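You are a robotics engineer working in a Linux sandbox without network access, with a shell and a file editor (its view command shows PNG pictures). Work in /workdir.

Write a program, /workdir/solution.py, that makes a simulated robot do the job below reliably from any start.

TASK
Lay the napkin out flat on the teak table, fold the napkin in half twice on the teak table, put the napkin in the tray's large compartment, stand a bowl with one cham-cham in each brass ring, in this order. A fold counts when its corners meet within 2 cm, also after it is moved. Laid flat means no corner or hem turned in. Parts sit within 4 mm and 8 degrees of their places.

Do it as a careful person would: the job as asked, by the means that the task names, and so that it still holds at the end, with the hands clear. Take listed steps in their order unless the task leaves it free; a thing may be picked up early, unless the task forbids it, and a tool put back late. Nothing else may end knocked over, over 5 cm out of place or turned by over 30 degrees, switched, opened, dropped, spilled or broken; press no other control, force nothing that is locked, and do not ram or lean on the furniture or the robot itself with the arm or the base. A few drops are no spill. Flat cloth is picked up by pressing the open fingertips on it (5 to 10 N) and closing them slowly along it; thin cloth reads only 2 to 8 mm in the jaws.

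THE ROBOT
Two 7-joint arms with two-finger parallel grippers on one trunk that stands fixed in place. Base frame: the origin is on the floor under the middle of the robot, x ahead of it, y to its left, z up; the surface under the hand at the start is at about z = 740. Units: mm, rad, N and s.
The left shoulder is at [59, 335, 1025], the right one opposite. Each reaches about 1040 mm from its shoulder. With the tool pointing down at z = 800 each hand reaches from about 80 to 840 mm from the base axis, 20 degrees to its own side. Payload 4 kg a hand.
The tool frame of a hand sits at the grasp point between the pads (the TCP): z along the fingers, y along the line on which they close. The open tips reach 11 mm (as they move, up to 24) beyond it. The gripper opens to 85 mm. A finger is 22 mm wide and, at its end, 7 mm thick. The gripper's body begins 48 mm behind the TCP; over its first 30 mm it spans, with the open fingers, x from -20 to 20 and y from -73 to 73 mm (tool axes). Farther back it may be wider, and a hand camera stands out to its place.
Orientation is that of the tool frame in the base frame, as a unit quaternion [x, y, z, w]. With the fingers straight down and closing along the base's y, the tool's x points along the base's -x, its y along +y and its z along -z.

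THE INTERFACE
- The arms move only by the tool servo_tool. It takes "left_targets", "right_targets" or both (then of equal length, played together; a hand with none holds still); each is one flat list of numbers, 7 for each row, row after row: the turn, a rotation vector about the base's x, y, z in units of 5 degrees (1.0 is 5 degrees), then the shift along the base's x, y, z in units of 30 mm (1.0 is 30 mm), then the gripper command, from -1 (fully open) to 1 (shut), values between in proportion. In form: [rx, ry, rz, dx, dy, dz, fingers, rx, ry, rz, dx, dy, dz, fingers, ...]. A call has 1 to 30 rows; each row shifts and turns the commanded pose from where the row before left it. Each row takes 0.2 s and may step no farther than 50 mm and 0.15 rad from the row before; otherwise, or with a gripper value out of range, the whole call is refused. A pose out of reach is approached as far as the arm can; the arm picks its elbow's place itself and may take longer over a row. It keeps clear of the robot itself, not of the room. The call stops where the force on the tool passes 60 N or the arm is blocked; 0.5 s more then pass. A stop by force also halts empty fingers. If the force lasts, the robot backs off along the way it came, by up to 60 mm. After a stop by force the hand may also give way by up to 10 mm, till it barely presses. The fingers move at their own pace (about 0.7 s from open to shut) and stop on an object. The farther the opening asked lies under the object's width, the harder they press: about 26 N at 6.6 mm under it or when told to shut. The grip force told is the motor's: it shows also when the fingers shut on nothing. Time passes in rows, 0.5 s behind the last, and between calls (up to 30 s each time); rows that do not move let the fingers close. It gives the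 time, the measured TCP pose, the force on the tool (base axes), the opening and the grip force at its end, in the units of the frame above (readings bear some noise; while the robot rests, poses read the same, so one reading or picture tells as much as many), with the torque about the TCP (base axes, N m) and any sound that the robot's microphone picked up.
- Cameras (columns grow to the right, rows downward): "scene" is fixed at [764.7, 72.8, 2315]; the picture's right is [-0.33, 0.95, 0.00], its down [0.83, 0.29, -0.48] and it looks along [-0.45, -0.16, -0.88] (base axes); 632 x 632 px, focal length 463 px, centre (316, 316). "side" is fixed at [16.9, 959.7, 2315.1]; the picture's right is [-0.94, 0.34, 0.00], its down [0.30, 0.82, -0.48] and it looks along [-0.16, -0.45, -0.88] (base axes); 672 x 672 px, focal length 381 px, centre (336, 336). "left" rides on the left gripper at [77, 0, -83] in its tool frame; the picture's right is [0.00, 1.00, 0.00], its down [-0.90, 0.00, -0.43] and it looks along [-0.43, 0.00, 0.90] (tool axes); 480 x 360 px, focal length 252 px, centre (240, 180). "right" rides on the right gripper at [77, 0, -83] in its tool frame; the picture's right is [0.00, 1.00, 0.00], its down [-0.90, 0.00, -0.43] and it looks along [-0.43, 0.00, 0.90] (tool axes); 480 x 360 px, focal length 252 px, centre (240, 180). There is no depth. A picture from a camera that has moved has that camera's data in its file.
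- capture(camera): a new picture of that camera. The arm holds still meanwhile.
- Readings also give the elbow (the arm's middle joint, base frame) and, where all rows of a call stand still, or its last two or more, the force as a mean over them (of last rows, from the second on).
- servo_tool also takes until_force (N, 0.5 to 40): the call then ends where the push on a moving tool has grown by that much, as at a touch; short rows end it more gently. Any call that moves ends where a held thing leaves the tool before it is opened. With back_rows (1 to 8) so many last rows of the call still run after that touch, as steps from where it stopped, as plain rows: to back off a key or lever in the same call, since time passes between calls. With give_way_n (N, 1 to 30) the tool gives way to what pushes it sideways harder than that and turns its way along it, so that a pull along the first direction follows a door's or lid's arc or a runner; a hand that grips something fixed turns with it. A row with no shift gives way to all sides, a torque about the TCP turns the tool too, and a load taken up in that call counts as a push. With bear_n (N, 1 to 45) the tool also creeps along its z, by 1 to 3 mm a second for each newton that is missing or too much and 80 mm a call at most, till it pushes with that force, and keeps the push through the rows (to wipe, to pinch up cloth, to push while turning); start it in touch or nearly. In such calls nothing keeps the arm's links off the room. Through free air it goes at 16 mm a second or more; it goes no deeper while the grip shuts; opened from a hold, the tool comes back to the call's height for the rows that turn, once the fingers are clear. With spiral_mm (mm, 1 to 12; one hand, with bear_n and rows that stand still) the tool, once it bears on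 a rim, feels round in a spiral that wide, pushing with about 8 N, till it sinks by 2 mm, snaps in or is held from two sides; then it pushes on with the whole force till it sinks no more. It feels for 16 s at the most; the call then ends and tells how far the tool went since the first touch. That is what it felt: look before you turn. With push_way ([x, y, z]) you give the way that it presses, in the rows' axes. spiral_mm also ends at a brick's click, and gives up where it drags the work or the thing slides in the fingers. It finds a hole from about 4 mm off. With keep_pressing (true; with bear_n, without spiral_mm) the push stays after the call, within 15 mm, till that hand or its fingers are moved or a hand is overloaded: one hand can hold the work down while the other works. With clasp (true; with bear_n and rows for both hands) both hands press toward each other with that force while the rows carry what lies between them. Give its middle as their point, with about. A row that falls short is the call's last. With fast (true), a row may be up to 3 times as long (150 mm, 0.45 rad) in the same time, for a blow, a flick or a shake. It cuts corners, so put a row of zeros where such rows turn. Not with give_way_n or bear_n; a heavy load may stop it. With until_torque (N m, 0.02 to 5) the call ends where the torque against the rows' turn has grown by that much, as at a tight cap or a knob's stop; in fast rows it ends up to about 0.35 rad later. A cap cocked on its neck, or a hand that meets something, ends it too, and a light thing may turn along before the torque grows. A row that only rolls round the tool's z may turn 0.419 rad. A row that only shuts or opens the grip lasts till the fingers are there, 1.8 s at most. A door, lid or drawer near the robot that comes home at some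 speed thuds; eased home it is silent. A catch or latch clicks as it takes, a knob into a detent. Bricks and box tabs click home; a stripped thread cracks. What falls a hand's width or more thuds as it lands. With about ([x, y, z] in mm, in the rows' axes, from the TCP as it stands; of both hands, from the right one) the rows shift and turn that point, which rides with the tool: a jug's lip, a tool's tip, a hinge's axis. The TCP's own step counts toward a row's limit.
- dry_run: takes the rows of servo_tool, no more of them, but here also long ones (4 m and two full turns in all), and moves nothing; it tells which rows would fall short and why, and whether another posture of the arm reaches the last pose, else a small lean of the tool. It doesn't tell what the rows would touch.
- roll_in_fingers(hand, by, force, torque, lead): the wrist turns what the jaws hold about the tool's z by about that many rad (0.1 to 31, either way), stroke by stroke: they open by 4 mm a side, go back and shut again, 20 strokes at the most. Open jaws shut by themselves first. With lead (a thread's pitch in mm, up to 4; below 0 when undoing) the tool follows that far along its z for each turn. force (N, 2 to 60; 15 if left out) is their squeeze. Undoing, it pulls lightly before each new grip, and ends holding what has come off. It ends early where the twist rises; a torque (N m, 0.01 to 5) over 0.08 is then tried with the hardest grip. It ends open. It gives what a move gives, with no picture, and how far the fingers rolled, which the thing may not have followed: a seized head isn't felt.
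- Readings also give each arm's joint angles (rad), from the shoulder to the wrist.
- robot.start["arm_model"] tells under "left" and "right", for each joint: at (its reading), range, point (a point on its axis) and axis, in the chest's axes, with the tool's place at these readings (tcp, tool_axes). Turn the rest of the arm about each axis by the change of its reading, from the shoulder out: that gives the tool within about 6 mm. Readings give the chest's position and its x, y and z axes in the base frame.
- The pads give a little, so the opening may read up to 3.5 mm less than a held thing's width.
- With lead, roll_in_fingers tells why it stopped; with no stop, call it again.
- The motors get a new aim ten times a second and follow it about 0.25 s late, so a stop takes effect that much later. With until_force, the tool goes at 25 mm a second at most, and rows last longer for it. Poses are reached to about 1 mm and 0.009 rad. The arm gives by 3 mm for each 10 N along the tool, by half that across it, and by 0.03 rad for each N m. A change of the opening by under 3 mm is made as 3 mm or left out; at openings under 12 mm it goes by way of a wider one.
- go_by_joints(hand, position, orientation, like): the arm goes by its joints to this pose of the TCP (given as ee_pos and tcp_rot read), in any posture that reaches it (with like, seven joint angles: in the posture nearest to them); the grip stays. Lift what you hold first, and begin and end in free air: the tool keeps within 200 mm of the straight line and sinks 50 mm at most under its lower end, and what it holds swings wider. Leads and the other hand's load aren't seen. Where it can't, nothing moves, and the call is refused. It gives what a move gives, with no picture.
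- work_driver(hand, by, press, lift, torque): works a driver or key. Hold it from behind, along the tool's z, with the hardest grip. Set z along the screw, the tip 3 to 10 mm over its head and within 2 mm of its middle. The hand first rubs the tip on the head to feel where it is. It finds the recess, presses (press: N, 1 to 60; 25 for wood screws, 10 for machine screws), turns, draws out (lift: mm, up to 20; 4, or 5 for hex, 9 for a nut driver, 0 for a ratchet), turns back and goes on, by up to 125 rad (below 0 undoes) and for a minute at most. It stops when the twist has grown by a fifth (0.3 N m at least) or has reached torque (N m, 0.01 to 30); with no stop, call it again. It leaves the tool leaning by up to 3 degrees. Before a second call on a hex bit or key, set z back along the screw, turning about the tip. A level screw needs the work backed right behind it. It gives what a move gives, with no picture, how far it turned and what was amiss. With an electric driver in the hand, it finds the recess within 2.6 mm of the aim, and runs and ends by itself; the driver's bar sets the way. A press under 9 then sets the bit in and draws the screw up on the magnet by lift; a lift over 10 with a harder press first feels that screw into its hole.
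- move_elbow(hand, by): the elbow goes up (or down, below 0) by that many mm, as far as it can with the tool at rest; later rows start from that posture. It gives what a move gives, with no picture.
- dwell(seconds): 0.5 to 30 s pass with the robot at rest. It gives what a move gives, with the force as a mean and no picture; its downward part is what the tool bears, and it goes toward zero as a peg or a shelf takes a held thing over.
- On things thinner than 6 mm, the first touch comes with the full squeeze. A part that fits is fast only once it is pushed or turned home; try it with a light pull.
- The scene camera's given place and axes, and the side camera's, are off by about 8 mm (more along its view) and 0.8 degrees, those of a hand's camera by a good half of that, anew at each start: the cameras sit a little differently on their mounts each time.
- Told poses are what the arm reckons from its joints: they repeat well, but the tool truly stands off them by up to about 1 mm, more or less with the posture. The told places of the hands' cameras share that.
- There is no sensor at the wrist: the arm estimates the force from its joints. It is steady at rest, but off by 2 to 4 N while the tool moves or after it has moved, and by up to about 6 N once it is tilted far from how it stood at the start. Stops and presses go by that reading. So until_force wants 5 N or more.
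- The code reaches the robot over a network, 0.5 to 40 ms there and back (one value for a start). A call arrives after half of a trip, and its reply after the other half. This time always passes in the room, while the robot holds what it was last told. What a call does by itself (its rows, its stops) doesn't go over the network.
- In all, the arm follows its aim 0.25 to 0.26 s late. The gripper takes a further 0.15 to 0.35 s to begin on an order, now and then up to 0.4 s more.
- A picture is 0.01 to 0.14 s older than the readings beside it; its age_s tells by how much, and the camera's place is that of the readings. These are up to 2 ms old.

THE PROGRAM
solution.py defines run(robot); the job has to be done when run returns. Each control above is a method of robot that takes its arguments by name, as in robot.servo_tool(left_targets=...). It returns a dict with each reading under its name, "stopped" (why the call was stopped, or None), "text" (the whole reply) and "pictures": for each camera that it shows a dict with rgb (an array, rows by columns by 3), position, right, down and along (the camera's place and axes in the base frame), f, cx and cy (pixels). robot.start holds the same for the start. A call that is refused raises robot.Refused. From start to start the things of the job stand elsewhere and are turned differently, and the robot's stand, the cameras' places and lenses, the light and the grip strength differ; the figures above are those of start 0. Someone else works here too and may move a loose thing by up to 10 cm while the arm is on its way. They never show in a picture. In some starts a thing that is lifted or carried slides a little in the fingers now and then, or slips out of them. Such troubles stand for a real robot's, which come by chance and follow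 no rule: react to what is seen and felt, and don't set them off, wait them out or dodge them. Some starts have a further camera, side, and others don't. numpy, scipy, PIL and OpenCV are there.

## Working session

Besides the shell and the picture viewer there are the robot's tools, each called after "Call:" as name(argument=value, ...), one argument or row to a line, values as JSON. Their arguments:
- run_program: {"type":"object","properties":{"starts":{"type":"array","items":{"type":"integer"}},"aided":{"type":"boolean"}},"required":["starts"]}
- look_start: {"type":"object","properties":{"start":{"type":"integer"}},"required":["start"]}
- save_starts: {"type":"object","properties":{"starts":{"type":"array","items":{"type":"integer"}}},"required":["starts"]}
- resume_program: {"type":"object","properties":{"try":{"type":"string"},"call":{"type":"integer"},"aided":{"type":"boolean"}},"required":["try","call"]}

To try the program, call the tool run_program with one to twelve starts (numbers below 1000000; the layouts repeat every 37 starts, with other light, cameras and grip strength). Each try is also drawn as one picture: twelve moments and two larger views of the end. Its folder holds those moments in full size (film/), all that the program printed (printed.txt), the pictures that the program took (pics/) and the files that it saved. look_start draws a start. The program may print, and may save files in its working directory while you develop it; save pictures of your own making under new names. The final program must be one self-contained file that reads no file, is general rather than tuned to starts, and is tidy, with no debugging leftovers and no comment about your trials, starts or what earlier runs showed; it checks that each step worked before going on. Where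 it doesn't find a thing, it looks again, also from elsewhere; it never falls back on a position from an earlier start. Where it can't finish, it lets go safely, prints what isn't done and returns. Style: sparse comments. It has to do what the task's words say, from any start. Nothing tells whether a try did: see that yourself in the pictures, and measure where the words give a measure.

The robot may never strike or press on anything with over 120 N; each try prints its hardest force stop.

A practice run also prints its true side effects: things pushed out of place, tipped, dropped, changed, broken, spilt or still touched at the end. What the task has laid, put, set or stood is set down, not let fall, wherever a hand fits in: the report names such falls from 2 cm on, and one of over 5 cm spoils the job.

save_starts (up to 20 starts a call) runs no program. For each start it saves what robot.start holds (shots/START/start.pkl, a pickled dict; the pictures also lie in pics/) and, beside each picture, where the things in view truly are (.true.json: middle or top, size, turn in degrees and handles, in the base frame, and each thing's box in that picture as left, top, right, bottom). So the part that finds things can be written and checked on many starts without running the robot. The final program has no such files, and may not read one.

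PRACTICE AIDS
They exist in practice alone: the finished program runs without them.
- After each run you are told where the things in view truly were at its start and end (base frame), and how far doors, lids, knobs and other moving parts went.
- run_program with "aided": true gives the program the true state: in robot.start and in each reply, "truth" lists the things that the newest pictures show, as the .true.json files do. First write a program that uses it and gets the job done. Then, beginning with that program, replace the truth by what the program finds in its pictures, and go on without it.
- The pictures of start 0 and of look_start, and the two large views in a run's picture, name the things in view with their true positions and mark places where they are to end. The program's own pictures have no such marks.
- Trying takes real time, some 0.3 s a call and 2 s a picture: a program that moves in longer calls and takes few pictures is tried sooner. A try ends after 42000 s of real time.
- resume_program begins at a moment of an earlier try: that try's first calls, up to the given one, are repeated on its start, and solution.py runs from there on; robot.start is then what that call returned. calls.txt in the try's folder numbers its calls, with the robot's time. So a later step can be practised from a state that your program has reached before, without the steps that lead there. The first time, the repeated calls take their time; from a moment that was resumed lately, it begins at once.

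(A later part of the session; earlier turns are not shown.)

```bash
cd /workdir && cat dev/p4.py
```

```text
# ---------------------------------------------------------------- the napkin

def raised(poses, by, width=None, **pace):
    return dict({hand: changed(p, z=p[2] + by, width=width) for hand, p in poses.items()}, **pace)


def upright(hand, p, most):
    """The pose, leaning only so that both fingertips stay equally high, with their lowest edge at its height."""
    p = leaned(hand, p, way(p[3]), most)
    return changed(p, z=p[2] + FINGER / 2 * abs(tool_frame(p)[1].as_matrix()[2, 0]))


class Hold:
    """The hands that hold the napkin, moved as one. Turned from side by side, they lean apart to keep the arms clear."""

    def __init__(self, yaw, half=0.0, turn=0.0):
        self.yaw, self.half, self.turn = yaw, half, turn

    def but(self, wider=0.0, turn=0.0):
        return Hold(self.yaw, self.half + wider, self.turn + turn)

    def at(self, xy, height, width=0, step=30):
        leg = {'step': step}
        for hand, yaw in self.yaw.items():
            place = np.asarray(xy) + SIDE[hand] * self.half * way(90 + self.turn)
            p = pose(place, CLOTH + height, nearest(yaws(hand, place, yaw + self.turn, 5), yaw + self.turn), width,
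                     (0, -SIDE[hand] * SPLAY * abs(self.turn) / 90))
            leg[hand] = leaned(hand, p)
            if height < 20:
                leg[hand][2] += np.sin(np.radians(norm(leg[hand][4:6]))) * (FINGER / 2 + width / 2)
                with contextlib.suppress(Trouble):
                    leg[hand] = upright(hand, p, 32)
        return leg

    def laying(self, end, ahead, hanging, drag):
        """Legs that brush the hanging edge on to the table and lay the rest after it, ending low over the end."""
        curve = ((0, 1.1), (0.2, 0.92), (0.42, 0.78), (0.64, 0.58), (0.83, 0.35), (0.95, 0.16), (1, 0))
        return [self.at(end - (1 - done) * (hanging + drag) * ahead, max(height * hanging, 14), step=25 if done < 0.9 else 14)
                for done, height in curve]


def holding(grips, turn=0.0):
    half = norm(grips['left'][:2] - grips['right'][:2]) / 2 if len(grips) == 2 else 0
    return Hold({hand: grip[3] + turn for hand, grip in grips.items()}, half)


class Folder:
    """Spreads, folds and stows the napkin."""

    def __init__(self, scene, server):
        self.scene, self.arms, self.server = scene, scene.arms, server
        self.pushed, self.pulls, self.misses, self.folded = 0.0, 0, 0, False

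    @property
    def front(self):
        """Where the near hem of the flat napkin is to lie."""
        return max(self.scene.table[0, 0] + 35, min(300, self.scene.table[1, 0] - 470))

    def room(self, centre, radius):
        """How wide a lane a dish leaves for the napkin beside the tray."""
        beside = self.front - 40 - radius < centre[0] < self.front + NAPKIN + 60 + radius
        return centre[1] - radius - self.scene.tray[1, 1] if beside else np.inf

    @property
    def lane(self):
        return self.scene.tray[1, 1] + min(LANE + 25, *(self.room(*dish) for dish in self.scene.dishes())) / 2

    @property
    def middle(self):
        return np.array([self.front + NAPKIN / 2, self.lane])

    @property
    def compartment(self):
        low, high = self.scene.tray
        return np.array([high[0] - (high[1] - low[1]) / 2, (low[1] + high[1]) / 2])

    def clear_lane(self):
        """Tells whether anything had to be moved."""
        scene, moved = self.scene, False
        for index, bowl in enumerate(scene.bowls):
            if self.room(bowl, BOWL_RADIUS) < LANE - 12:
                hand = nearer_hand(bowl + (0, 200))
                spot = scene.free_spot(bowl, [hand], bowl, scene.tray[1, 1] + LANE + 15 + BOWL_RADIUS)
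                self.server.move_bowl(hand, index, spot)
                moved = True
        by = min(LANE - self.room(scene.plate, PLATE_RADIUS), 40 - self.pushed)
        if by > 12:
            self.server.push_plate(by)
            self.pushed, moved = self.pushed + by, True
        return moved

    def grip(self, hand, spot, yaw, width, most=20):
        """A pose with both fingertips on the cloth, clear of the dishes and the tray's walls."""
        tips = [spot + side * (width / 2 + 4) * way(yaw + 90) for side in (1, -1)]
        if not all(self.scene.free(tip, 11) for tip in tips) or not any(abs(turn - yaw) < 1 for turn in yaws(hand, spot, yaw, 360)):
            raise Trouble('the fingers have no room')
        return upright(hand, pose(spot, CLOTH + self.scene.floor(spot) - TABLE, yaw, width), most)

    def single_grip(self, spot, closing, width, goal):
        """A pinch for the hand that best reaches both it and the goal."""
        hand = min(HANDS, key=lambda hand: max(norm(place - SHOULDER[hand][:2]) for place in (spot, goal)))
        return {hand: self.grip(hand, spot, nearest(yaws(hand, spot, heading(closing) + 90, 180), 180 * SIDE[hand]), width)}

    def press(self, grips, force):
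        """Sets the fingertips on the cloth; gives the poses at which they bear with this force."""
        arms = self.arms
        pressed = {hand: changed(grip, z=grip[2] - 0.33 * force) for hand, grip in grips.items()}
        arms.travel({hand: leaned(hand, changed(grip, z=CLEAR)) for hand, grip in grips.items()})
        arms.move(raised(pressed, 28), rest=2)
        unloaded = {hand: arms.force(hand)[2] for hand in grips}
        arms.move(raised(pressed, 6, step=12), pressed, rest=2)
        for hand in grips:
            missing = force - (arms.force(hand)[2] - unloaded[hand])
            pressed[hand] = changed(pressed[hand], z=pressed[hand][2] - np.clip(0.3 * missing, -4, 2) * (abs(missing) > 2))
        return pressed

    def pinch(self, grips, still=None, least=1.2):
        """Presses the open fingertips on the cloth and closes them along it. Still tells on which side a tip stays put."""
        arms, pressed = self.arms, self.press(grips, PRESS)
        opening = max(grip[6] for grip in grips.values())
        legs = [{hand: changed(p, done * opening / 2 * still[hand] if still else 0, width=(1 - done) * opening)
                 for hand, p in pressed.items()} for done in np.linspace(0, 1, int(opening / 6.5) + 1)]
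        arms.move(*legs, rest=2)
        for _ in range(3):
            if max(arms.width(hand) for hand in grips) > 3.2:
                arms.move(legs[-1], rest=2)
        arms.move(raised(legs[-1], 8, step=8), rest=1)
        if min(arms.width(hand) for hand in grips) < least:
            raise Trouble('the pinch missed the cloth')
        arms.move(raised(legs[-1], 25, step=9))

    def check_hold(self, hold):
        if min(self.arms.width(hand) for hand in hold.yaw) < 0.6:
            raise Trouble('the napkin has slipped out')

    def hems(self, cloth):
        """Pairs of tips for the two hands, those most like the ends of the near hem first."""
        pairs = []
        for first, second in itertools.permutations(cloth.corners, 2):
            chord, arc = first.place - second.place, (second.index - first.index) % len(cloth.outline)
            if 110 < norm(chord) < NAPKIN + 25 and chord[1] > 0.2 * norm(chord) and arc < 0.55 * len(cloth.outline):
                cost = abs(arc - NAPKIN) / 150 + 0.8 * (1 - unit(chord)[1]) + 0.001 * (first.place + second.place)[0]
                pairs.append((cost - first.likeness - second.likeness, {'left': first, 'right': second}))
        return [tips for _, tips in sorted(pairs, key=lambda pair: pair[0])]

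    def corner_grips(self, tips):
        """Pinches that close along the hem between two tips, or None where the hands cannot make them."""
        square = heading(tips['left'].place - tips['right'].place) - 90
        for most in (40, 25):
            grips = {}
            with contextlib.suppress(Trouble):
                for hand, tip in tips.items():
                    own = heading(tip.inward) + 45 * SIDE[hand]
                    spot = tip.place + 14 * way(own) + FIRST_STRIPE * way(own - 90 * SIDE[hand])
                    askew = wrapped(own - square)
                    if abs(askew) > most + 20:
                        raise Trouble('a tip points the wrong way')
                    grips[hand] = self.grip(hand, spot, square + np.clip(askew, -most, most) + 180 * SIDE[hand], PINCH)
                if gap_between(*grips.values()) > 30:
                    return grips

    def pulling(self, tips):
        """Where shut fingers start and end that slide two tips apart, or None where the hands cannot do it."""
        scene, starts, ends = self.scene, {}, {}
        along = unit(unit(tips['left'].place - tips['right'].place) + (0, 0.5))
        half = (NAPKIN / 2 - 12) * along
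        middle = (tips['left'].place + tips['right'].place) / 2 + 12 * left_of(along)
        middle = np.array([np.clip(middle[0], scene.table[0, 0] + 40 + abs(half[0]), self.front + 220),
                           np.clip(middle[1], self.lane - 145 + half[1], self.lane + 145 - half[1])])
        with contextlib.suppress(Trouble):
            for hand, tip in tips.items():
                spots = [tip.place + depth * tip.inward for depth in (14, 24, 34, 44)]
                spot = next((spot for spot in spots if scene.free(spot, 16)), spots[0])
                turn = wrapped(heading(along) - 90 - 45 * SIDE[hand] - heading(tip.inward))
                end = middle + SIDE[hand] * half + spot - spots[0]
                yaw = nearest(yaws(hand, end, heading(tip.inward) + turn + 90, 180), 210 * SIDE[hand])
                starts[hand] = self.grip(hand, spot, nearest(yaws(hand, spot, yaw - turn, 5), yaw - turn), 0, 14)
                ends[hand] = self.grip(hand, end, yaw, 0, 14)
            if gap_between(*starts.values()) > 8:
                return starts, ends

    def pull_apart(self, starts, ends):
        pressed = self.press(starts, 6)
        ends = {hand: changed(ends[hand], z=ends[hand][2] + pressed[hand][2] - starts[hand][2]) for hand in HANDS}
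        self.arms.move(pressed, dict(ends, step=9), {}, raised(ends, 30, step=15))

    def stretch(self, hold, xy, height):
        """Takes the hands apart until the cloth between them is just taut."""
        pulls = []
        while hold.half < NAPKIN / 2 - 8:
            hold = hold.but(wider=4)
            self.arms.move(hold.at(xy, height))
            self.check_hold(hold)
            pulls.append((self.arms.force('right')[1] - self.arms.force('left')[1]) / 2)
            tension = pulls[-1] - min(2.2, np.median(pulls[:-1] or [2.2]))
            if tension > 2.3:
                return hold.but(wider=(0.6 - tension) / 1.2)
        return hold

    def spreading(self, hold, turn):
        """Legs that turn the hanging napkin, lay it out with its held hem leading, and draw the corners out of the pinches."""
        legs = [hold.but(turn=done * turn).at(self.middle + 90 * done * way(turn), NAPKIN + 18) for done in (0.33, 0.67, 1)]
        hold, ahead = hold.but(turn=turn), way(180 + turn)
        end = self.middle + (NAPKIN / 2 - 14) * ahead
        return [*legs, *hold.laying(end, ahead, NAPKIN - 25, 30 if turn else 55), hold.at(end, -1.5, step=7), {},
                *(hold.but(wider=width / 2).at(end, -1.5, width) for width in range(7, 43, 7)), {}, {},
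                hold.but(wider=26).at(end, -1.5, 42, step=4), {}, hold.but(wider=26).at(end, 60, 42)]

    def spread(self, grips, turn):
        """Hangs the napkin up by two tips and lays it out. Turned, it lies with a side hem toward the robot."""
        self.pinch(grips, {hand: way(grip[3] + 90 * SIDE[hand]) for hand, grip in grips.items()})
        left, right = (self.arms.pose[hand][:2] for hand in HANDS)
        hold = Hold({hand: 180 * side for hand, side in SIDE.items()}, np.clip(norm(left - right) / 2 - 6, 72, 93))
        self.scene.napkin = self.middle
        self.arms.move(hold.at((0.35 * (left + right)[0] + 0.3 * self.middle[0], self.lane), 150), hold.at(self.middle, NAPKIN + 20, step=36))
        hold = self.stretch(hold, self.middle, NAPKIN + 20)
        try:
            legs = self.spreading(hold, turn)
        except Trouble:
            legs = self.spreading(hold, -turn)
        self.arms.move(*legs)

    def toss(self, cloth):
        """Lifts the napkin with one hand and draws it out, so that it lies in a new way."""
        tips = sorted(cloth.corners, key=lambda tip: -tip.likeness)
        places = [(tip.place + 32 * tip.inward, tip.inward) for tip in tips] + [(cloth.centre, way(0)), (cloth.centre, way(90))]
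        grips = []
        for spot, closing in places:
            with contextlib.suppress(Trouble):
                grips.append(self.single_grip(spot, closing, PINCH, spot))
        if not grips:
            raise Trouble('the napkin offers no place to pinch')
        grips = grips[self.misses // 2 % len(grips)]
        self.pinch(grips)
        self.folded = False
        self.draw_out(holding(grips))

    def draw_out(self, hold):
        end = np.array([self.front + 330, self.lane])
        self.scene.napkin = end - (170, 0)
        self.arms.move(hold.at(end - (250, 0), 200), *hold.laying(end, way(0), 340, -50))
        self.arms.move(hold.at(end, 14, 40), {}, {}, hold.at(end + (20, 0), 60, 40))

    def let_go(self):
        """Lays down cloth that is still held up."""
        arms = self.arms
        grips = {hand: p for hand, p in arms.pose.items() if p[6] < 1 and arms.width(hand) > 0.6}
        if grips and min(p[2] for p in grips.values()) > CLOTH + 40:
            for hand in set(HANDS) - set(grips):
                arms.move({hand: aside(hand)})
            self.draw_out(Hold({hand: 180 * SIDE[hand] for hand in grips}, min(holding(grips).half, 110)))

    def open_up(self, cloth):
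        """Takes one step toward a flat napkin. A hem hangs straight below a true corner, and the next hang is by that hem."""
        for tips in self.hems(cloth)[:4] if self.misses < 2 and not self.folded else ():
            grips, pull = self.corner_grips(tips), self.pulling(tips)
            heaped = cloth.area < 0.5 * NAPKIN ** 2 and norm(tips['left'].place - tips['right'].place) < 280
            if pull and self.pulls < (heaped if grips else 2):
                self.pulls += 1
                return self.pull_apart(*pull)
            if grips:
                self.pulls, better = 0, max(HANDS, key=lambda hand: tips[hand].likeness)
                return self.spread(grips, 0 if all(tip.clean for tip in tips.values()) else 90 * SIDE[better])
        self.pulls = 0
        self.toss(cloth)

    def attempt(self, step, cloth):
        """Takes a step, recovers if need be, and looks at what came of it."""
        try:
            step(cloth)
            self.misses = 0
        except Trouble as trouble:
            self.misses += 1
            recover(self, trouble)
        return self.scene.look_at_napkin()

    def lay_flat(self):
        self.scene.survey()
        cloth = self.scene.look_at_napkin(None if self.clear_lane() else self.scene.shots[-2:])
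        for _ in range(12):
            off = cloth.centre - self.middle
            if cloth.lies_flat() and off[0] < 50 and abs(off[1]) < 40 and abs(cloth.skew()) < 20 and self.misses < 3:
                return cloth
            cloth = self.attempt(self.open_up, cloth)
            if self.clear_lane():
                cloth = self.scene.look_at_napkin()
        raise Trouble('the napkin does not lie flat')

    def fold(self, grips, turn, end, ahead, hanging, least):
        """Lifts the napkin by its middle line, so that the halves hang together, and lays them down."""
        self.pinch(grips, least=least)
        hold, self.folded = holding(grips, turn), True
        here = np.mean([grip[:2] for grip in grips.values()], 0)
        self.scene.napkin = end - NAPKIN / 4 * ahead
        self.arms.move(hold.at(here, hanging + 22, step=20), hold.at(end - (hanging + 45) * ahead, hanging + 22, step=20),
                       *hold.laying(end, ahead, hanging, 45))
        self.arms.move(dict(hold.at(end + 12 * ahead, 14, 24), rows=2), {}, {}, hold.at(end + 43 * ahead, 13, 24, step=12),
                       hold.at(end + 43 * ahead, 60, 24))

    def fold_first(self, cloth):
        near_right, far_right, far_left, near_left = cloth.quadrangle()
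        along = unit(far_right + far_left - near_right - near_left)
        middles = {'left': (near_left + far_left) / 2, 'right': (near_right + far_right) / 2}
        grips = {}
        for hand, side in SIDE.items():
            yaw = heading(along) + 90 * side
            spot = cloth.stripe(middles[hand] - 15 * way(yaw), along)
            grips[hand] = self.grip(hand, spot + FIRST_BIAS * along, yaw, PINCH)
        self.fold(grips, -heading(along), np.array([max(self.compartment[0] - 70, self.front), self.lane]), way(180), 132, 1.2)

    def fold_second(self, cloth):
        """Pinches near the first crease, where the upper layer takes the lower one along."""
        corners = cloth.quadrangle()
        ahead = unit(corners[:2].sum(0) - corners[2:].sum(0))
        inset = SECOND_IN - 5 * self.misses
        spot = cloth.stripe(corners[::3].mean(0) + inset * left_of(ahead), ahead) + SECOND_BIAS * ahead
        end = np.array([self.compartment[0] - NAPKIN / 4 + inset, self.scene.tray[1, 1] + 80])
        grips = self.single_grip(spot, ahead, PINCH, end)
        self.fold(grips, SECOND_TURN - 90 - heading(ahead), end, way(SECOND_TURN - 90), 165, TWO_LAYERS if self.misses < 2 else 1.2)

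    def stow(self, cloth):
        """Scoops up the second crease and draws the napkin over the rim into the large compartment."""
        corners = cloth.quadrangle()
        crease = unit(corners[1] - corners[0])
        end = self.compartment + (STOW_AT - NAPKIN / 4, -62)
        (hand, grip), = self.single_grip(corners[0] + STOW_AT * crease + 12 * left_of(crease), left_of(crease), 40, end).items()
        grips = {hand: grip + (0, 0, 0.5, 0, *(7 * left_of(crease)), 0)}
        self.pinch(grips, {hand: left_of(crease)})
        hold = holding(grips, -heading(crease))
        self.scene.napkin = self.compartment
        self.arms.move(hold.at((end[0], self.scene.tray[1, 1]), 42, step=12), hold.at(end + (0, 40), 36, step=16), hold.at(end, 14, step=10))
        self.arms.move(dict(hold.at(end - (0, 10), 14, 24), rows=2), {}, {}, hold.at(end - (0, 24), 20, 24, step=8),
                       hold.at(end - (0, 40), 26, 24, step=8), hold.at(end - (0, 40), 70, 24))

    def stowed(self, cloth):
        return cloth.measures(NAPKIN / 2, NAPKIN / 2, 30) and abs(cloth.outline - self.compartment).max() < 106

    def fold_and_stow(self):
        cloth = self.lay_flat()
        states = (Cloth.lies_flat, lambda cloth: cloth.measures(NAPKIN / 2, NAPKIN, 16),
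                  lambda cloth: cloth.measures(NAPKIN / 2, NAPKIN / 2, 22), self.stowed)
        for step, before, after in zip((self.fold_first, self.fold_second, self.stow), states, states[1:]):
            for _ in range(3):
                cloth = self.attempt(step, cloth)
                if after(cloth) or not before(cloth):
                    break
            if not after(cloth):
                raise Trouble('the napkin does not lie as it should')


def recover(folder, trouble):
    """Sets down what the hands hold and opens them."""
    print('Trying again:', trouble)
    arms = folder.arms
    for step in (folder.server.put_back, folder.let_go):
        with contextlib.suppress(Trouble):
            step()
    for hand in HANDS:
        with contextlib.suppress(Trouble):
            p = arms.pose[hand]
            if p[6] < OPEN:
                arms.move({hand: changed(p, z=p[2] + 3, width=min(OPEN, max(p[6], arms.width(hand) + 12, 34))), 'rows': 2}, rest=2)


def run(robot):
    scene = Scene(Arms(robot))
    server = Server(scene)
    folder = Folder(scene, server)
    for job, tries, name in ((folder.fold_and_stow, TRIES, 'the napkin is not folded twice and in the tray'),
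                             (server.serve, 8, 'the bowls are not in the rings with a cham-cham each')):
        for _ in range(tries):
            try:
                job()
                break
            except Trouble as trouble:
                recover(folder, trouble)
        else:
            print('Not done:', name)
    with contextlib.suppress(Trouble):
        scene.arms.travel({})
```

```bash
cd /workdir && cat dev/p1.py
```

```text
"""Lay out and fold the napkin, put it in the tray, and serve two bowls of cham-cham."""
import contextlib
import itertools

import cv2
import numpy as np
from scipy import ndimage
from scipy.optimize import minimize
from scipy.spatial.transform import Rotation

TABLE, TABLE_SIZE = 740.0, np.array([580.0, 955.0])
NAPKIN, FIRST_STRIPE = 310.0, 31.0
TRAY_FLOOR, TRAY_RIM, TRAY_SIZE = TABLE + 4, TABLE + 18, (310.0, 210.0)
RING_TOP, RING_INNER, RING_OUTER = TABLE + 8, 36.0, 41.0
BOWL_RADIUS, BOWL_HEIGHT = 37.5, 28.0
PLATE_RADIUS, PLATE_RIM, PLATE_FLOOR = 70.0, TABLE + 16, TABLE + 5
SWEET_LENGTH, SWEET_WIDTH, SWEET_HEIGHT = 46.0, 24.0, 20.0

HANDS = ('left', 'right')
SIDE = {'left': 1, 'right': -1}
OTHER = {'left': 'right', 'right': 'left'}
SHOULDER = {hand: np.array([59.0, 335.0 * side, 1025.0]) for hand, side in SIDE.items()}
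CAMERA_AT = np.array([77.0, 0.0, -83.0])
CAMERA_AXES = np.array([[0, 1, 0], [-0.9027, 0, -0.4302], [-0.4302, 0, 0.9027]])
UPPER_ARM, FOREARM, WRIST = 420.8, 314.4, 309.5
DOWN = Rotation.from_quat([0, 1, 0, 0])
OPEN = 85.0
CLEAR, CARRY = TABLE + 100, 38.0
CLOTH, LANE = TABLE + 1.4, 355.0
FINGER, PINCH, PRESS, TWO_LAYERS, SPLAY = 22.0, 46.0, 7.5, 2.25, 14
FIRST_BIAS, SECOND_BIAS, SECOND_IN, SECOND_TURN, STOW_AT, TRIES = 0, -3, 30, -8, 68, 4


class Trouble(Exception):
    """A step did not work out."""


def norm(v):
    return float(np.linalg.norm(v))


def unit(v):
    return np.asarray(v, float) / (norm(v) + 1e-9)


def heading(v):
    return float(np.degrees(np.arctan2(v[1], v[0])))


def way(degrees):
    return np.array([np.cos(np.radians(degrees)), np.sin(np.radians(degrees))])


def wrapped(degrees):
    return (degrees + 180) % 360 - 180


def left_of(v):
    return np.array([-v[1], v[0]])


# ---------------------------------------------------------------- pictures

def mount_offset(picture):
    """Shift (mm) and roll (rad) of a hand camera on its mount, from the edges of the open pads."""
    edges = [((11, 44, 6), (11, 44, -23.5), (0, 1, 0), 2), ((11, 49.2, -2), (11, 49.2, -23.5), (0, -1, 0), 2),
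             ((11, 45, -25.5), (11, 48.2, -25.5), (0, 0, 1), 2), ((11, 43, 8.7), (11, 44, 8.7), (0, 0, 1), 0),
             ((-11, 42.5, 4), (-11, 42.5, -20), (-1, 0, 0), 0), ((7, 42.5, 11.8), (-6, 42.5, 11.8), (0, 0, 1), 0)]
    pairs, channels = [], []
    for (start, end, brighter, channel), side in itertools.product(edges, (1, -1)):
        line = np.linspace(start, end, 8)
        pairs.append(np.stack([line + 0.5 * np.array(brighter), line - 0.5 * np.array(brighter)]) * (1, side, 1))
        channels += [channel] * 8
    points = (np.concatenate(pairs, 1) - CAMERA_AT) @ CAMERA_AXES.T
    root = np.sqrt(picture['rgb'].astype(np.float32))

    def contrast(image, guesses, enough):
        seen = points - guesses[:, None, None, :3]
        u, v = np.moveaxis(seen[..., :2] / seen[..., 2:] * picture['f'], -1, 0)
        roll = guesses[:, 3, None, None] / 200
        where = [picture['cy'] - 0.5 + v + roll * u, picture['cx'] - 0.5 + u - roll * v, np.broadcast_to(channels, u.shape)]
        level = ndimage.map_coordinates(image, where, order=1)
        return np.tanh((level[:, 0] - level[:, 1]) / enough).mean(1)

    grid = np.mgrid[-11:12, -11:12, -18:19:2, 0:1].reshape(4, -1).T.astype(float)
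    likely = -0.004 * ((grid[:, :3] / (3, 3, 6)) ** 2).sum(1)
    best = grid[np.argmax(contrast(cv2.GaussianBlur(root, (0, 0), 1.5), grid, 0.5) + likely)]
    fine = cv2.GaussianBlur(root, (0, 0), 0.8)
    best = minimize(lambda guess: -contrast(fine, guess[None], 20)[0], best, method='Nelder-Mead',
                    options={'initial_simplex': np.vstack([best, best + np.eye(4)]), 'xatol': 0.03, 'fatol': 5e-5}).x
    return best[:3] - (0, 0, 1), best[3] / 200


class Shot:
    """A picture from a hand camera, with the mount's offset taken out."""

    def __init__(self, picture, offset, past_fingers=False):
        axes = np.array([picture['right'], picture['down'], picture['along']], float)
        self.rgb = picture['rgb'].astype(np.float32)
        self.centre = np.array(picture['position']) + offset[0] @ axes
        self.axes = Rotation.from_rotvec([0, 0, offset[1]]).as_matrix() @ axes
        self.f, self.cx, self.cy = picture['f'], picture['cx'], picture['cy']
        self.past_fingers = past_fingers

    def sample(self, points):
        """The colours at these points, and which of them are in view and clear of the open fingers."""
        seen = (points - self.centre) @ self.axes.T
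        u, v = np.moveaxis(seen[..., :2] / np.maximum(seen[..., 2:], 1) * self.f, -1, 0)
        inside = (abs(u) < self.cx - 2) & (abs(v) < self.cy - 2)
        clear = (v < 25 + 0.5 * np.maximum(abs(u) - 135, 0)) | ((abs(u) < 64) & (v < 130)) | self.past_fingers
        colours = cv2.remap(self.rgb, (u + self.cx - 0.5).astype(np.float32), (v + self.cy - 0.5).astype(np.float32),
                            cv2.INTER_CUBIC)
        return np.maximum(colours, 0), inside & clear


class Plan:
    """The level z seen from straight above, put together from shots. Rows run along x, columns along y."""

    def __init__(self, shots, z, centre, half, scale):
        size = np.broadcast_to(2 * np.asarray(half) / scale, 2).astype(int)
        self.shots, self.scale, self.origin = shots, scale, np.asarray(centre[:2], float) - half
        self.xy = self.origin + scale * np.moveaxis(np.mgrid[:size[0], :size[1]], 0, -1)
        points = np.dstack([self.xy, np.full(size, z)])
        self.rgb, best = np.zeros((*size, 3), np.float32), np.zeros(size)
        for shot in shots:
            colours, clear = shot.sample(points)
            shared = clear & (best > 0)
            pale = shared & np.all([rgb.min(-1) > 0.5 * rgb.max(-1) + 10 for rgb in (colours, self.rgb)], 0)
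            shared = pale if pale.sum() * scale ** 2 > 6000 else shared
            if shared.sum() > 500:
                colours *= np.median((self.rgb[shared] + 4) / (colours[shared] + 4), 0)
            steepness = clear * (shot.centre[2] - z) / np.linalg.norm(points - shot.centre, axis=-1)
            self.rgb[steepness > best] = colours[steepness > best]
            best = np.maximum(best, steepness)
        self.seen = best > 0
        level = np.log(self.blur(self.rgb, 1.0) + 4)
        self.red, self.yellow, self.light = level[..., 0] - level[..., 1], level[..., 1] - level[..., 2], level[..., 1]
        self.woody = np.minimum(self.red, self.yellow)
        self.teal = self.seen & (self.red < -0.3)
        self.brass = self.seen * np.clip((self.yellow - np.maximum(self.red, 0) - 0.1) / 0.3, 0, 1)

    def blur(self, image, mm):
        return cv2.GaussianBlur(image.astype(np.float32), (0, 0), mm / self.scale)

    def disc(self, mm):
        width = 2 * max(1, round(mm / self.scale)) + 1
        return cv2.getStructuringElement(cv2.MORPH_ELLIPSE, (width, width))

    def shape(self, mask, operation, mm):
        return cv2.morphologyEx(mask.astype(np.uint8), operation, self.disc(mm)) > 0

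    def within(self, centre, radius):
        return np.linalg.norm(self.xy - centre, axis=-1) < radius

    def at(self, image, points):
        index = (np.asarray(points) - self.origin) / self.scale
        return ndimage.map_coordinates(image.astype(np.float32), np.moveaxis(index, -1, 0), order=1)

    def peaks(self, score, least, apart):
        found, score = [], score.copy()
        while score.max() > least:
            index = np.unravel_index(np.argmax(score), score.shape)
            found.append(self.xy[index])
            score[self.within(self.xy[index], apart)] = least
        return found

    def ovals(self, length, width, headings=(0,), fill=None):
        """For each heading and centre, how well an oval with these half axes runs along edges and encloses the fill."""
        root = self.blur(np.sqrt(self.rgb), max(0.8, 0.7 * self.scale))
        gx, gy = (np.gradient(root, axis=axis) for axis in (0, 1))
        gain = self.shape(self.seen, cv2.MORPH_ERODE, 3 * self.scale) / ((gx ** 2 + gy ** 2).sum(-1) + 0.25)
        edges = ((gx + 1j * gy) ** 2).sum(-1) * gain
        reach = int(length / self.scale) + 6
        grid = self.scale * np.moveaxis(np.mgrid[-reach:reach + 1, -reach:reach + 1], 0, -1)
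        scores = []
        for along in map(way, headings):
            level = np.linalg.norm(grid @ np.array([along / length, left_of(along) / width]).T, axis=-1)
            normal = np.gradient(level, axis=0) + 1j * np.gradient(level, axis=1) + 1e-9
            outside = (level - 1) / abs(normal)
            band = np.exp(-0.5 * outside ** 2)
            turn = band * (normal / abs(normal)) ** 2 / band.sum()
            scores.append(correlate(edges.real, turn.real) + correlate(edges.imag, turn.imag))
            if fill is not None:
                inner, outer = outside < 0, (outside > 0) & (outside < 5)
                scores[-1] += correlate(fill, inner / inner.sum() - outer / outer.sum())
        return np.array(scores)

    def share(self, mask, radius):
        """For each centre, the share of a disc that the mask covers."""
        return correlate(mask & self.seen, self.disc(radius) / self.disc(radius).sum())


def correlate(image, kernel):
    return cv2.filter2D(image.astype(np.float32), -1, kernel, borderType=cv2.BORDER_CONSTANT)


def largest(mask, weight=None):
    labels, count = ndimage.label(mask)
    if not count:
        return mask
    return labels == 1 + np.argmax(ndimage.sum(mask if weight is None else weight, labels, range(1, count + 1)))


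def find_table(plan):
    """Lower and upper corner of the teak top: the box of its size that holds the most light wood."""
    wood = plan.seen & (plan.woody > 0.2)
    if wood.sum() * plan.scale ** 2 < 40000:
        return None
    wood &= plan.light > np.percentile(plan.light[wood], 70) - 0.65
    wood &= plan.woody > 0.5 * np.median(plan.woody[wood])
    score = ndimage.uniform_filter(wood - 0.3 * plan.seen, np.round(TABLE_SIZE / plan.scale).astype(int), mode='constant')
    return plan.xy[score > score.max() - 0.001].mean(0) + np.outer((-0.5, 0.5), TABLE_SIZE)


def find_tray(plan, allowed):
    """Lower and upper corner of the tray's rim. Its floor may be white with glare, so the walls have to do."""
    walls = plan.shape(plan.seen & allowed & (plan.red < -0.25), cv2.MORPH_OPEN, 1.5)
    tray = walls & largest(plan.shape(walls, cv2.MORPH_DILATE, 9))
    if not tray.any() or abs(np.ptp(plan.xy[tray], axis=0) - TRAY_SIZE).max() > 18:
        return None
    return np.array([plan.xy[tray].min(0), plan.xy[tray].max(0)])


def find_rings(plan):
    reach = int((RING_OUTER + 6) / plan.scale)
    radius = plan.scale * np.hypot(*np.mgrid[-reach:reach + 1, -reach:reach + 1])
    ring = (radius > RING_INNER) & (radius < RING_OUTER)
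    around = (abs(radius - RING_INNER + 3) < 2) | (abs(radius - RING_OUTER - 3) < 2)
    score = correlate(plan.blur(plan.brass, 0.8), ring / ring.sum() - around / around.sum())
    return plan.peaks(score, 0.25, 2 * RING_OUTER)


def find_dishes(plan, radius, allowed=True):
    """Centres of round grey or white dishes, the clearest first. An empty ring in glare is none."""
    grey = plan.share((plan.red < 0.3) & ~plan.teal & (plan.light > 3), radius - 4)
    around = plan.share(plan.brass > 0.5, 45) - 0.44 * plan.share(plan.brass > 0.5, 30)
    wood = plan.share(plan.red > 0.3, radius + 25)
    return [centre for centre in plan.peaks(plan.ovals(radius, radius)[0] * (grey > 0.4) * allowed, 0.4, 1.7 * radius)
            if plan.at(grey, [centre]) > 0.6 and plan.at((around < 0.1) | (wood > 0.3), [centre])]


def find_sweets(plan, allowed=True):
    """Centre and heading of each cham-cham, the clearest first."""
    headings = np.arange(0, 180, 6)
    cream = np.clip((plan.yellow - plan.red) / 0.2, 0, 1.2) * (plan.red < 0.36) * ~plan.teal
    scores = plan.ovals(SWEET_LENGTH / 2, SWEET_WIDTH / 2, headings, cream)
    best = scores.max(0) * (plan.share(cream > 0.4, 8) > 0.7) * allowed
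    return [(centre, headings[np.argmax([plan.at(score, [centre])[0] for score in scores])])
            for centre in plan.peaks(best, 0.85, SWEET_WIDTH - 2)]


class Corner:
    """A tip of the napkin's outline: its place, the ways its two edges leave it, and how like a true corner it is."""

    def __init__(self, index, place, ahead, back):
        self.index, self.place, self.ahead, self.back = index, place, ahead, back
        self.inward = unit(left_of(ahead) - left_of(back))
        self.angle = float(np.degrees(np.arccos(np.clip(ahead @ back, -1, 1))))
        self.square = self.pattern = 0.0

    @property
    def clean(self):
        return self.square > 0.7 and self.pattern > 0.64

    @property
    def likeness(self):
        return self.square + max(self.pattern, 0)


class Cloth:
    """The napkin as it lies in a plan."""

    def __init__(self, plan, allowed):
        self.plan = plan
        pale = plan.seen & allowed & (plan.red > -0.2) & (plan.light > 2.6)
        pink = plan.red - plan.yellow
        stripes = pale & (pink > 0.03) & (plan.woody < 0.35)
        weight = pale & (plan.red > -0.05) & (pink > -0.3)
        pink = np.maximum(pink - plan.blur(pink * weight, 9) / (plan.blur(weight, 9) + 1e-3), 0) * weight
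        stripes &= plan.blur(pink, 1.3) > 0.09
        core = largest(plan.shape(pale & (plan.woody < 0.3), cv2.MORPH_OPEN, 4), stripes)
        if (core & stripes).sum() * plan.scale ** 2 < 300:
            raise Trouble('the napkin is not in view')
        around = plan.shape(stripes & core, cv2.MORPH_DILATE, 5)
        white = np.median(plan.woody[around])
        self.mask = self.grow(around & (plan.woody < white + 0.07) & (plan.red > white - 0.1), ~pale, white)
        self.pink = plan.blur(np.minimum(pink, 0.14) * self.mask, 1.5)
        self.area = self.mask.sum() * plan.scale ** 2
        self.centre = plan.xy[self.mask].mean(0)
        self.whole = not (plan.shape(self.mask, cv2.MORPH_DILATE, 4) & ~np.pad(plan.seen[1:-1, 1:-1], 1)).any()
        self.outline = self.trace()
        self.corners = self.find_corners()

    def grow(self, seeds, barred, white):
        """Floods from the stripes and from plain wood and tray, so that glare beside the cloth is left out."""
        plan = self.plan
        plain = (plan.woody > white + 0.23) | (plan.red < white - 0.2)
        markers = np.where(barred | plan.shape(plain, cv2.MORPH_ERODE, 2), 1, 2 * seeds)
        relief = np.dstack([250 * plan.woody + 60, 70 * np.log(plan.blur(plan.rgb[..., 2], 1) + 4) - 150, 0 * plan.woody])
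        flooded = cv2.watershed(np.clip(relief, 0, 255).astype(np.uint8), markers.astype(np.int32))
        mask = plan.blur(np.select([flooded == 2, flooded < 0], [1, 0.5]), 1.2) > 0.5
        return ndimage.binary_fill_holes(largest(plan.shape(mask, cv2.MORPH_OPEN, 2), seeds))

    def trace(self):
        """The outline, counterclockwise, a point for each millimetre."""
        contour = max(cv2.findContours(self.mask.astype(np.uint8), cv2.RETR_EXTERNAL, cv2.CHAIN_APPROX_NONE)[0], key=len)
        points = self.plan.origin + self.plan.scale * contour[:, 0, ::-1]
        if cv2.contourArea(points.astype(np.float32), oriented=True) < 0:
            points = points[::-1]
        points = ndimage.gaussian_filter1d(points, 1.0, axis=0, mode='wrap')
        run = np.r_[0, np.cumsum(np.linalg.norm(np.diff(points, axis=0), axis=1))]
        return np.column_stack([np.interp(np.arange(0, run[-1]), run, column) for column in points.T])

    def find_corners(self):
        outline = self.outline
        ahead, back = np.roll(outline, -14, 0) - outline, np.roll(outline, 14, 0) - outline
        inner = np.degrees(np.arctan2(back[:, 1], back[:, 0]) - np.arctan2(ahead[:, 1], ahead[:, 0])) % 360
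        tips = list(np.flatnonzero((inner < 140) & (inner == ndimage.minimum_filter1d(inner, 25, mode='wrap'))))
        for farthest in np.argmax(outline @ way(np.arange(45, 360, 90)), 0):
            if all(norm(outline[farthest] - outline[tip]) > 40 for tip in tips):
                tips.append(farthest)
        corners = []
        for index in tips:
            arms = [np.take(outline, index + sign * np.arange(5, 26), 0, mode='wrap') for sign in (1, -1)]
            ways = [unit(arm[10:].mean(0) - arm[:11].mean(0)) for arm in arms]
            normals = np.array([left_of(w) for w in ways])
            place = np.linalg.lstsq(normals, [n @ arm.mean(0) for n, arm in zip(normals, arms)], rcond=None)[0]
            corner = Corner(index, place if norm(place - outline[index]) < 7 else outline[index], *ways)
            self.judge(corner)
            corners.append(corner)
        return corners

    def judge(self, corner):
        """Compares the outline with a right angle, and the stripes with those of a true corner."""
        sides = np.array([way(heading(corner.inward) + turn) for turn in (-45, 45)])
        grid = np.moveaxis(np.mgrid[-13:28:2, -13:28:2], 0, -1)
        cloth, quadrant = self.plan.at(self.mask, corner.place + grid @ sides), (grid > 0).all(-1)
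        weight = np.exp(-np.linalg.norm(grid, axis=-1) / 15)
        corner.square = 1 - (weight * abs(cloth - quadrant)).sum() / (weight * quadrant).sum()
        sides = np.array([way(heading(corner.inward) + turn * np.clip(corner.angle, 76, 104)) for turn in (-0.5, 0.5)])
        grid = np.moveaxis(np.mgrid[4:52:2, 4:52:2], 0, -1)
        seen = (self.plan.at(self.pink, corner.place + grid @ sides) + 1e-6 * grid[..., 0]).ravel()
        corner.pattern = max(np.corrcoef(seen, np.exp(-0.5 * ((grid - stripes) / 4) ** 2).sum(-1).ravel())[0, 1]
                             for stripes in itertools.product(FIRST_STRIPE + np.array([-4, -1, 2, 5]), repeat=2))

    def quadrangle(self):
        """The corners near right, far right, far left and near left, by lines fitted to the sides."""
        box = cv2.boxPoints(cv2.minAreaRect(self.outline.astype(np.float32)))
        if cv2.contourArea(box, oriented=True) < 0:
            box = box[::-1]
        box = np.roll(box, -np.argmax((np.roll(box, -1, 0) - box)[:, 0] / np.linalg.norm(np.roll(box, -1, 0) - box, axis=1)), 0)
        sides = np.roll(box, -1, 0) - box
        gaps = np.array([(self.outline - start) @ left_of(unit(side)) for start, side in zip(box, sides)])
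        lines = []
        for k in range(4):
            points = self.outline[np.argmin(gaps, 0) == k]
            line = cv2.fitLine(points.astype(np.float32), cv2.DIST_HUBER, 0, 0.01, 0.01).ravel()
            lines.append((left_of(line[:2]), left_of(line[:2]) @ line[2:]))
        return np.array([np.linalg.lstsq([lines[k - 1][0], lines[k][0]], [lines[k - 1][1], lines[k][1]], rcond=None)[0]
                         for k in range(4)])

    def stripe(self, point, across):
        """The middle of the stripe that runs past a point, or the point itself where none shows."""
        offsets = np.arange(-20, 21)
        band = point + offsets[:, None, None] * across + np.arange(-8, 13, 2)[:, None] * left_of(across) * np.sign(
            (self.centre - point) @ left_of(across))
        profile = ndimage.gaussian_filter1d(np.median(self.plan.at(self.pink, band), 1), 2)
        return point + offsets[np.argmax(profile)] * across * (np.ptp(profile) > 0.025)

    def measures(self, short, long, spare):
        """Whether the napkin fills a rectangle of this size and stands out by no more than so much."""
        sides = np.sort(cv2.minAreaRect(self.outline.astype(np.float32))[1]) - (short, long)
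        return self.whole and sides.min() > -10 and sides.max() < spare and self.area > 0.92 * short * long

    def skew(self):
        corners = self.quadrangle()
        return heading(corners[1:3].sum(0) - corners[::3].sum(0))

    def lies_flat(self):
        tips = [min(self.corners, key=lambda tip: norm(tip.place - corner)) for corner in self.quadrangle()]
        sides = np.array([norm(tips[k].place - tips[k - 1].place) for k in range(4)])
        diagonals = [norm(tips[k].place - tips[k + 2].place) for k in range(2)]
        return (self.whole and self.area > 0.98 * NAPKIN ** 2 and abs(sides - NAPKIN - 2).max() < 12
                and np.ptp(diagonals) < 30 and min(tip.square for tip in tips) > 0.68)
```

```bash
cd /workdir && cat dev/p2.py dev/tail.py dev/x7.py
```

```text
# ---------------------------------------------------------------- arms

def pose(xy, z, yaw, width, lean=(0, 0)):
    """Place of the fingertips, turn about the vertical, lean of the fingers toward x and y (degrees), and opening."""
    return np.array([xy[0], xy[1], z, yaw, lean[0], lean[1], width], float)


def changed(p, shift=(0, 0), z=None, width=None):
    return pose(p[:2] + shift, p[2] if z is None else z, p[3], p[6] if width is None else width, p[4:6])


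def tool_frame(p):
    turn = Rotation.from_rotvec(np.radians([p[5], -p[4], 0])) * Rotation.from_euler('z', p[3], degrees=True) * DOWN
    beyond = np.sqrt(57 ** 2 - (p[6] / 2 - 6.3) ** 2) - 32.7
    return p[:3] - beyond * turn.apply([0, 0, 1]), turn


def posture(hand, p):
    """Joint angles for a pose with the elbow up, or None where the pose is out of easy reach."""
    tcp, turn = tool_frame(p)
    fingers = turn.apply([0, 0, 1])
    wrist = tcp - WRIST * fingers - SHOULDER[hand]
    span = norm(wrist)
    if not 265 < span < 716:
        return None
    upper = np.arccos(wrist[2] / span) - np.arccos((UPPER_ARM ** 2 + span ** 2 - FOREARM ** 2) / (2 * UPPER_ARM * span))
    elbow = np.arccos((span ** 2 - UPPER_ARM ** 2 - FOREARM ** 2) / (2 * UPPER_ARM * FOREARM))
    bend = np.arccos(np.clip(np.append(np.sin(upper + elbow) * unit(wrist[:2]), np.cos(upper + elbow)) @ fingers, -1, 1))
    if bend > np.radians(107):
        return None
    swing, roll = SIDE[hand] * np.radians([heading(wrist), p[3] - heading(wrist)])
    return np.array([-swing, upper, 0, elbow, 0, bend, np.pi - roll])


def reaches(hand, p):
    return posture(hand, p) is not None


def leaned(hand, p, along=None, most=66):
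    """The pose with the least extra lean that brings it into reach."""
    along = unit(p[:2] - SHOULDER[hand][:2]) if along is None else along
    for lean in sorted(range(-most, most + 1, 2), key=abs):
        tried = pose(p, p[2], p[3], p[6], p[4:6] + lean * along)
        if reaches(hand, tried):
            return tried
    raise Trouble(f'a place is out of the {hand} hand\'s reach')


def yaws(hand, xy, yaw, period):
    """All turns of that kind that the wrist can take at this place."""
    outward = heading(np.asarray(xy[:2]) - SHOULDER[hand][:2])
    return [turn for turn in yaw % period + np.arange(-720, 720, period) if 12 < SIDE[hand] * (turn - outward) < 348]


def nearest(values, to):
    return min(values, key=lambda value: norm(value - to))


def view(hand, at, distance, yaw):
    """An open hand whose camera has this point in the clear part of its picture, as steeply as the arm allows."""
    outward = unit(at[:2] - SHOULDER[hand][:2])
    for lean in sorted(range(-30, 67, 3), key=abs):
        p = pose((0, 0), 0, yaw, OPEN, lean * outward - 10 * way(yaw))
        tcp, turn = tool_frame(p)
        p[:3] = at - turn.apply(CAMERA_AT + distance * np.array([-0.174, 0, 0.985])) - tcp
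        if reaches(hand, p):
            return p
    raise Trouble(f'the {hand} camera cannot get a place into view')


def aside(hand):
    return leaned(hand, pose((300, 620 * SIDE[hand]), 1030, 100 * SIDE[hand], OPEN))


def gap_between(first, second):
    """Room between two upright hands, each taken as discs for its wrist, camera and knuckles."""
    radii = np.array([54, 42, 25, 25])
    discs = [p[:2] + np.array([(0, 0), -77 * way(p[3]), 38 * way(p[3] + 90), 38 * way(p[3] - 90)]) for p in (first, second)]
    return (np.linalg.norm(discs[0][:, None] - discs[1], axis=-1) - radii - radii[:, None]).min()


class Arms:
    """Both arms, moved through poses. A leg maps hands to poses; it may also give a step (mm) and a least count of rows."""

    def __init__(self, robot):
        self.robot, self.reading = robot, dict(robot.start)
        self.offsets = {hand: mount_offset(robot.start['pictures'][hand]) for hand in HANDS}
        self.pose = {hand: self.measured(hand, OPEN) for hand in HANDS}

    def measured(self, hand, width):
        turn, tcp = Rotation.from_quat(self.reading[hand + '_tcp_rot']), np.array(self.reading[hand + '_ee_pos'])
        fingers = turn.apply([0, 0, 1])
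        p = pose((0, 0), 0, 0, width, np.degrees(np.arccos(np.clip(-fingers[2], -1, 1))) * unit(fingers[:2]))
        origin, unturned = tool_frame(p)
        yaw = np.degrees((turn * unturned.inv()).as_rotvec() @ -fingers)
        rough = heading(tcp - WRIST * fingers - SHOULDER[hand])
        rough += SIDE[hand] * (180 - np.degrees(self.reading[hand + '_joint angles'][6]))
        p[:4] = *(tcp - origin), yaw + 360 * round((rough - yaw) / 360)
        return p

    def width(self, hand):
        return self.reading[hand + '_grip_width']

    def force(self, hand):
        return np.array(self.reading[hand + '_ft_force'])

    def look(self, hand, past_fingers=False):
        return Shot(self.robot.capture(camera=hand)['pictures'][hand], self.offsets[hand], past_fingers)

    def move(self, *legs, rest=0):
        hands = [hand for hand in HANDS if any(hand in leg for leg in legs)]
        path = [{hand: self.pose[hand] for hand in hands}]
        for leg in legs:
            start = path[-1]
            change = {hand: leg.get(hand, start[hand]) - start[hand] for hand in hands}
            shift = max(norm(tool_frame(start[hand] + change[hand])[0] - tool_frame(start[hand])[0]) for hand in hands)
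            turn = max(abs(change[hand][3]) + norm(change[hand][4:6]) for hand in hands)
            count = int(np.ceil(max(leg.get('rows', 1), shift / leg.get('step', 44), turn / 8.4)))
            path += [{hand: start[hand] + change[hand] * (k + 1) / count for hand in hands} for k in range(count)]
        path += path[-1:] * rest
        for first in range(0, len(path) - 1, 30):
            self.play(path[first:first + 31])

    def play(self, path):
        rows = {}
        for hand in path[0]:
            frames = [tool_frame(poses[hand]) for poses in path]
            rows[hand + '_targets'] = [
                float(value) for (here, turn), (there, new_turn), poses in zip(frames, frames[1:], path[1:])
                for value in (*(new_turn * turn.inv()).as_rotvec(degrees=True) / 5, *(there - here) / 30,
                              np.clip(1 - 2 * poses[hand][6] / OPEN, -1, 1))]
        self.follow(path[-1], self.robot.servo_tool, **rows)

    def follow(self, targets, control, **arguments):
        try:
            self.reading.update(control(**arguments))
        except self.robot.Refused as refusal:
            raise Trouble(f'a move was refused: {refusal}') from None
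        short = any(norm(tool_frame(p)[0] - self.reading[hand + '_ee_pos']) > 12 for hand, p in targets.items())
        if short or self.reading['stopped'] or 'out of reach' in self.reading['text']:
            self.pose.update({hand: self.measured(hand, p[6]) for hand, p in targets.items()})
            raise Trouble(self.reading['stopped'] or 'a hand fell short')
        self.pose.update(targets)

    def route(self, start, targets):
        """Legs along straight lines, leaning where the way leaves easy reach."""
        count = 1 + int(max(norm(p[:3] - start[hand][:3]) for hand, p in targets.items()) / 130)
        return [{hand: leaned(hand, start[hand] + (p - start[hand]) * (k + 1) / count) for hand, p in targets.items()}
                for k in range(count)]

    def travel(self, targets):
        """Takes empty hands over all that is on the table. A hand with no target steps aside."""
        targets = {hand: targets.get(hand, aside(hand)) for hand in HANDS}

        def high(poses):
            return {hand: leaned(hand, changed(p, z=max(p[2], CLEAR))) for hand, p in poses.items()}

        if min(p[2] for p in self.pose.values()) < CLEAR - 1:
            self.move(high(self.pose))
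        above = high(targets)
        try:
            self.move(*self.route(self.pose, above), rest=1)
            astray = [hand for hand in HANDS if abs(self.reading[hand + '_joint angles'][2]) > 1.5]
        except Trouble:
            astray = sorted(HANDS, key=lambda hand: SIDE[hand] * (self.pose[hand][1] - above[hand][1]))
        for hand in astray:
            tcp, turn = tool_frame(above[hand])
            self.follow({hand: above[hand]}, self.robot.go_by_joints, hand=hand, position=tcp.tolist(),
                        orientation=turn.as_quat().tolist(), like=posture(hand, above[hand]).tolist())
        if astray or min(p[2] for p in targets.values()) < CLEAR:
            self.move(targets, rest=2)


# ======== practice only
import os, pickle, time, traceback, functools
np.set_printoptions(precision=1, suppress=True, linewidth=200)
LOG = open('log.txt', 'w', buffering=1)
RUN, START = int(os.path.basename(os.getcwd()).split('_')[0]), int(os.getcwd().split('start')[-1].split('_')[0])
D = dict(n=0, depth=0, calls=0, truth={}, step='', t=0, scene=None)
def log(*a): print(' ' * D['depth'] + ' '.join(str(x) for x in a), file=LOG)
def meet(q):
    q = np.array(q); return [round(norm(q[i] - q[j])) for i, j in ((0, 1), (1, 2), (2, 3), (3, 0), (0, 2), (1, 3))]
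class Proxy:
    def __init__(s, r): s.r = r; s.start = r.start; s.Refused = r.Refused
    def __getattr__(s, name):
        def call(**kw):
            D['calls'] += 1; rep = getattr(s.r, name)(**kw); D['t'] = rep.get('time', D['t'])
            if name == 'capture':
                h = kw['camera']; f = f"cap_{D['n']:03d}_{h}_{D['step']}.pkl"; D['n'] += 1
                pickle.dump(dict(D['arms'].reading, **rep, offsets=D['arms'].offsets), open(f, 'wb'))
                for t in rep.get('truth', []): D['truth'][t['name']] = [u for u in rep['truth'] if u['name'] == t['name']]
                log(f"#{D['calls']}", f)
            else:
                hs = [h for h in HANDS if h + '_targets' in kw or kw.get('hand') == h]
                odd = [l[:200] for l in rep['text'].split('\n') if 'out of reach' in l or 'sound' in l or 'heard' in l]
                log(f"#{D['calls']}", name[:5], rep['time'], *(f"{h[0]} {np.array(rep[h + '_ee_pos'])} F{np.array(rep[h + '_ft_force'])} w{rep[h + '_grip_width']}/{rep[h + '_grip_force']}" for h in hs), rep['stopped'] or '', odd or '')
            return rep
        return call
def traced(cls, *names):
    for name in names:
        def wrap(f, name=name):
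            @functools.wraps(f)
            def g(s, *a, **k):
                if name in ('spread', 'toss', 'fold_first', 'fold_second', 'stow', 'serve') and D['scene']:
                    save = dict(offsets=D['arms'].offsets, pose=D['arms'].pose, **{x: getattr(D['scene'], x) for x in ('table', 'tray', 'plate', 'bowls', 'napkin')})
                    pickle.dump(save, open(f"state_{D['calls']}_{name}.pkl", 'wb'))
                log('>', name, *[x for x in a if isinstance(x, (str, int, float, dict, np.ndarray)) and 'Corner' not in str(x)]); D['depth'] += 1; old = D['step']; D['step'] = name
                try: r = f(s, *a, **k)
                except Trouble as e: log('TROUBLE', e); D['last'] = name + '!'; raise
                finally: D['depth'] -= 1; D['step'] = old
                T = D['truth']
                if name == 'look_at_napkin':
                    log('= cloth', r.centre, 'area %.3f' % (r.area / NAPKIN ** 2), r.whole, 'flat', r.lies_flat(), 'rect', np.sort(cv2.minAreaRect(r.outline.astype('f'))[1]), 'quad', r.quadrangle().round().astype(int).tolist(), [(k.place.round().astype(int).tolist(), round(float(k.square), 2), round(float(k.pattern), 2)) for k in r.corners])
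                    if 'napkin' in T: t = T['napkin'][0]; log('= TRUE', np.array(t['own_corners']).astype(int).tolist(), t['lies_open'], t['top_z'], 'meet', meet(t['own_corners']))
                    D['looks'] = D.get('looks', 0) + 1
                    pickle.dump(dict(rgb=r.plan.rgb.astype('u1'), origin=r.plan.origin, outline=r.outline, corners=[(k.place, k.square, k.pattern) for k in r.corners], truth=T.get('napkin'), after=D.get('last', '') + D.get('tag', '')), open(f"cloth_{D['looks']:02d}.pkl", 'wb'))
                elif name == 'survey':
                    log('= table', s.table.ravel(), 'tray', s.tray.ravel(), 'plate', s.plate, 'bowls', *s.bowls, 'napkin', s.napkin)
                    log('= TRUE', {n: [t['centre'][:2] for t in T.get(n, [])] for n in ('teal tray', 'sweets plate', 'steel katori bowl')})
                elif name == 'find_bowl': log('= bowl', s.scene.bowls[a[1]], r, 'rings', *s.rings, 'TRUE', [t['centre'] for t in T.get('steel katori bowl', [])])
                elif r is not None and name != 'lay_flat': log('=', r)
                if name in ('spread', 'pull_apart', 'toss', 'fold_first', 'fold_second', 'stow'): D['last'] = name + (str(a[1]) if name == 'spread' else '')
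                return r
            return g
        setattr(cls, name, wrap(getattr(cls, name)))
traced(Scene, 'survey', 'look_at_napkin')
traced(Server, 'find_bowl', 'find_loose_sweet', 'fill', 'move_bowl', 'find_places', 'stand', 'serve', 'push_plate', 'put_back')
traced(Folder, 'pinch', 'pull_apart', 'spread', 'toss', 'let_go', 'fold_first', 'fold_second', 'stow')
_arms, _scene = Arms.__init__, Scene.__init__
def _a(s, robot): D['arms'] = s; _arms(s, robot)
def _s(s, arms): D['scene'] = s; _scene(s, arms)
Arms.__init__, Scene.__init__ = _a, _s
_run = run
def run(robot):
    t = time.time()
    try: globals().get('trial', _run)(Proxy(robot))
    except Exception as e: log(traceback.format_exc()); print('EXC', repr(e))
    log('real', round(time.time() - t))
def trial(robot):
    global TRIES
    TRIES = 1
    _a = Folder.attempt
    def attempt(s, step, cloth):
        D['acts'] = D.get('acts', 0) + 1
        if D['acts'] > 6 and step.__name__ == 'open_up': raise RuntimeError('enough')
        return _a(s, step, cloth)
    Folder.attempt = attempt
    Server.serve = lambda s: None
    _run(robot)
```

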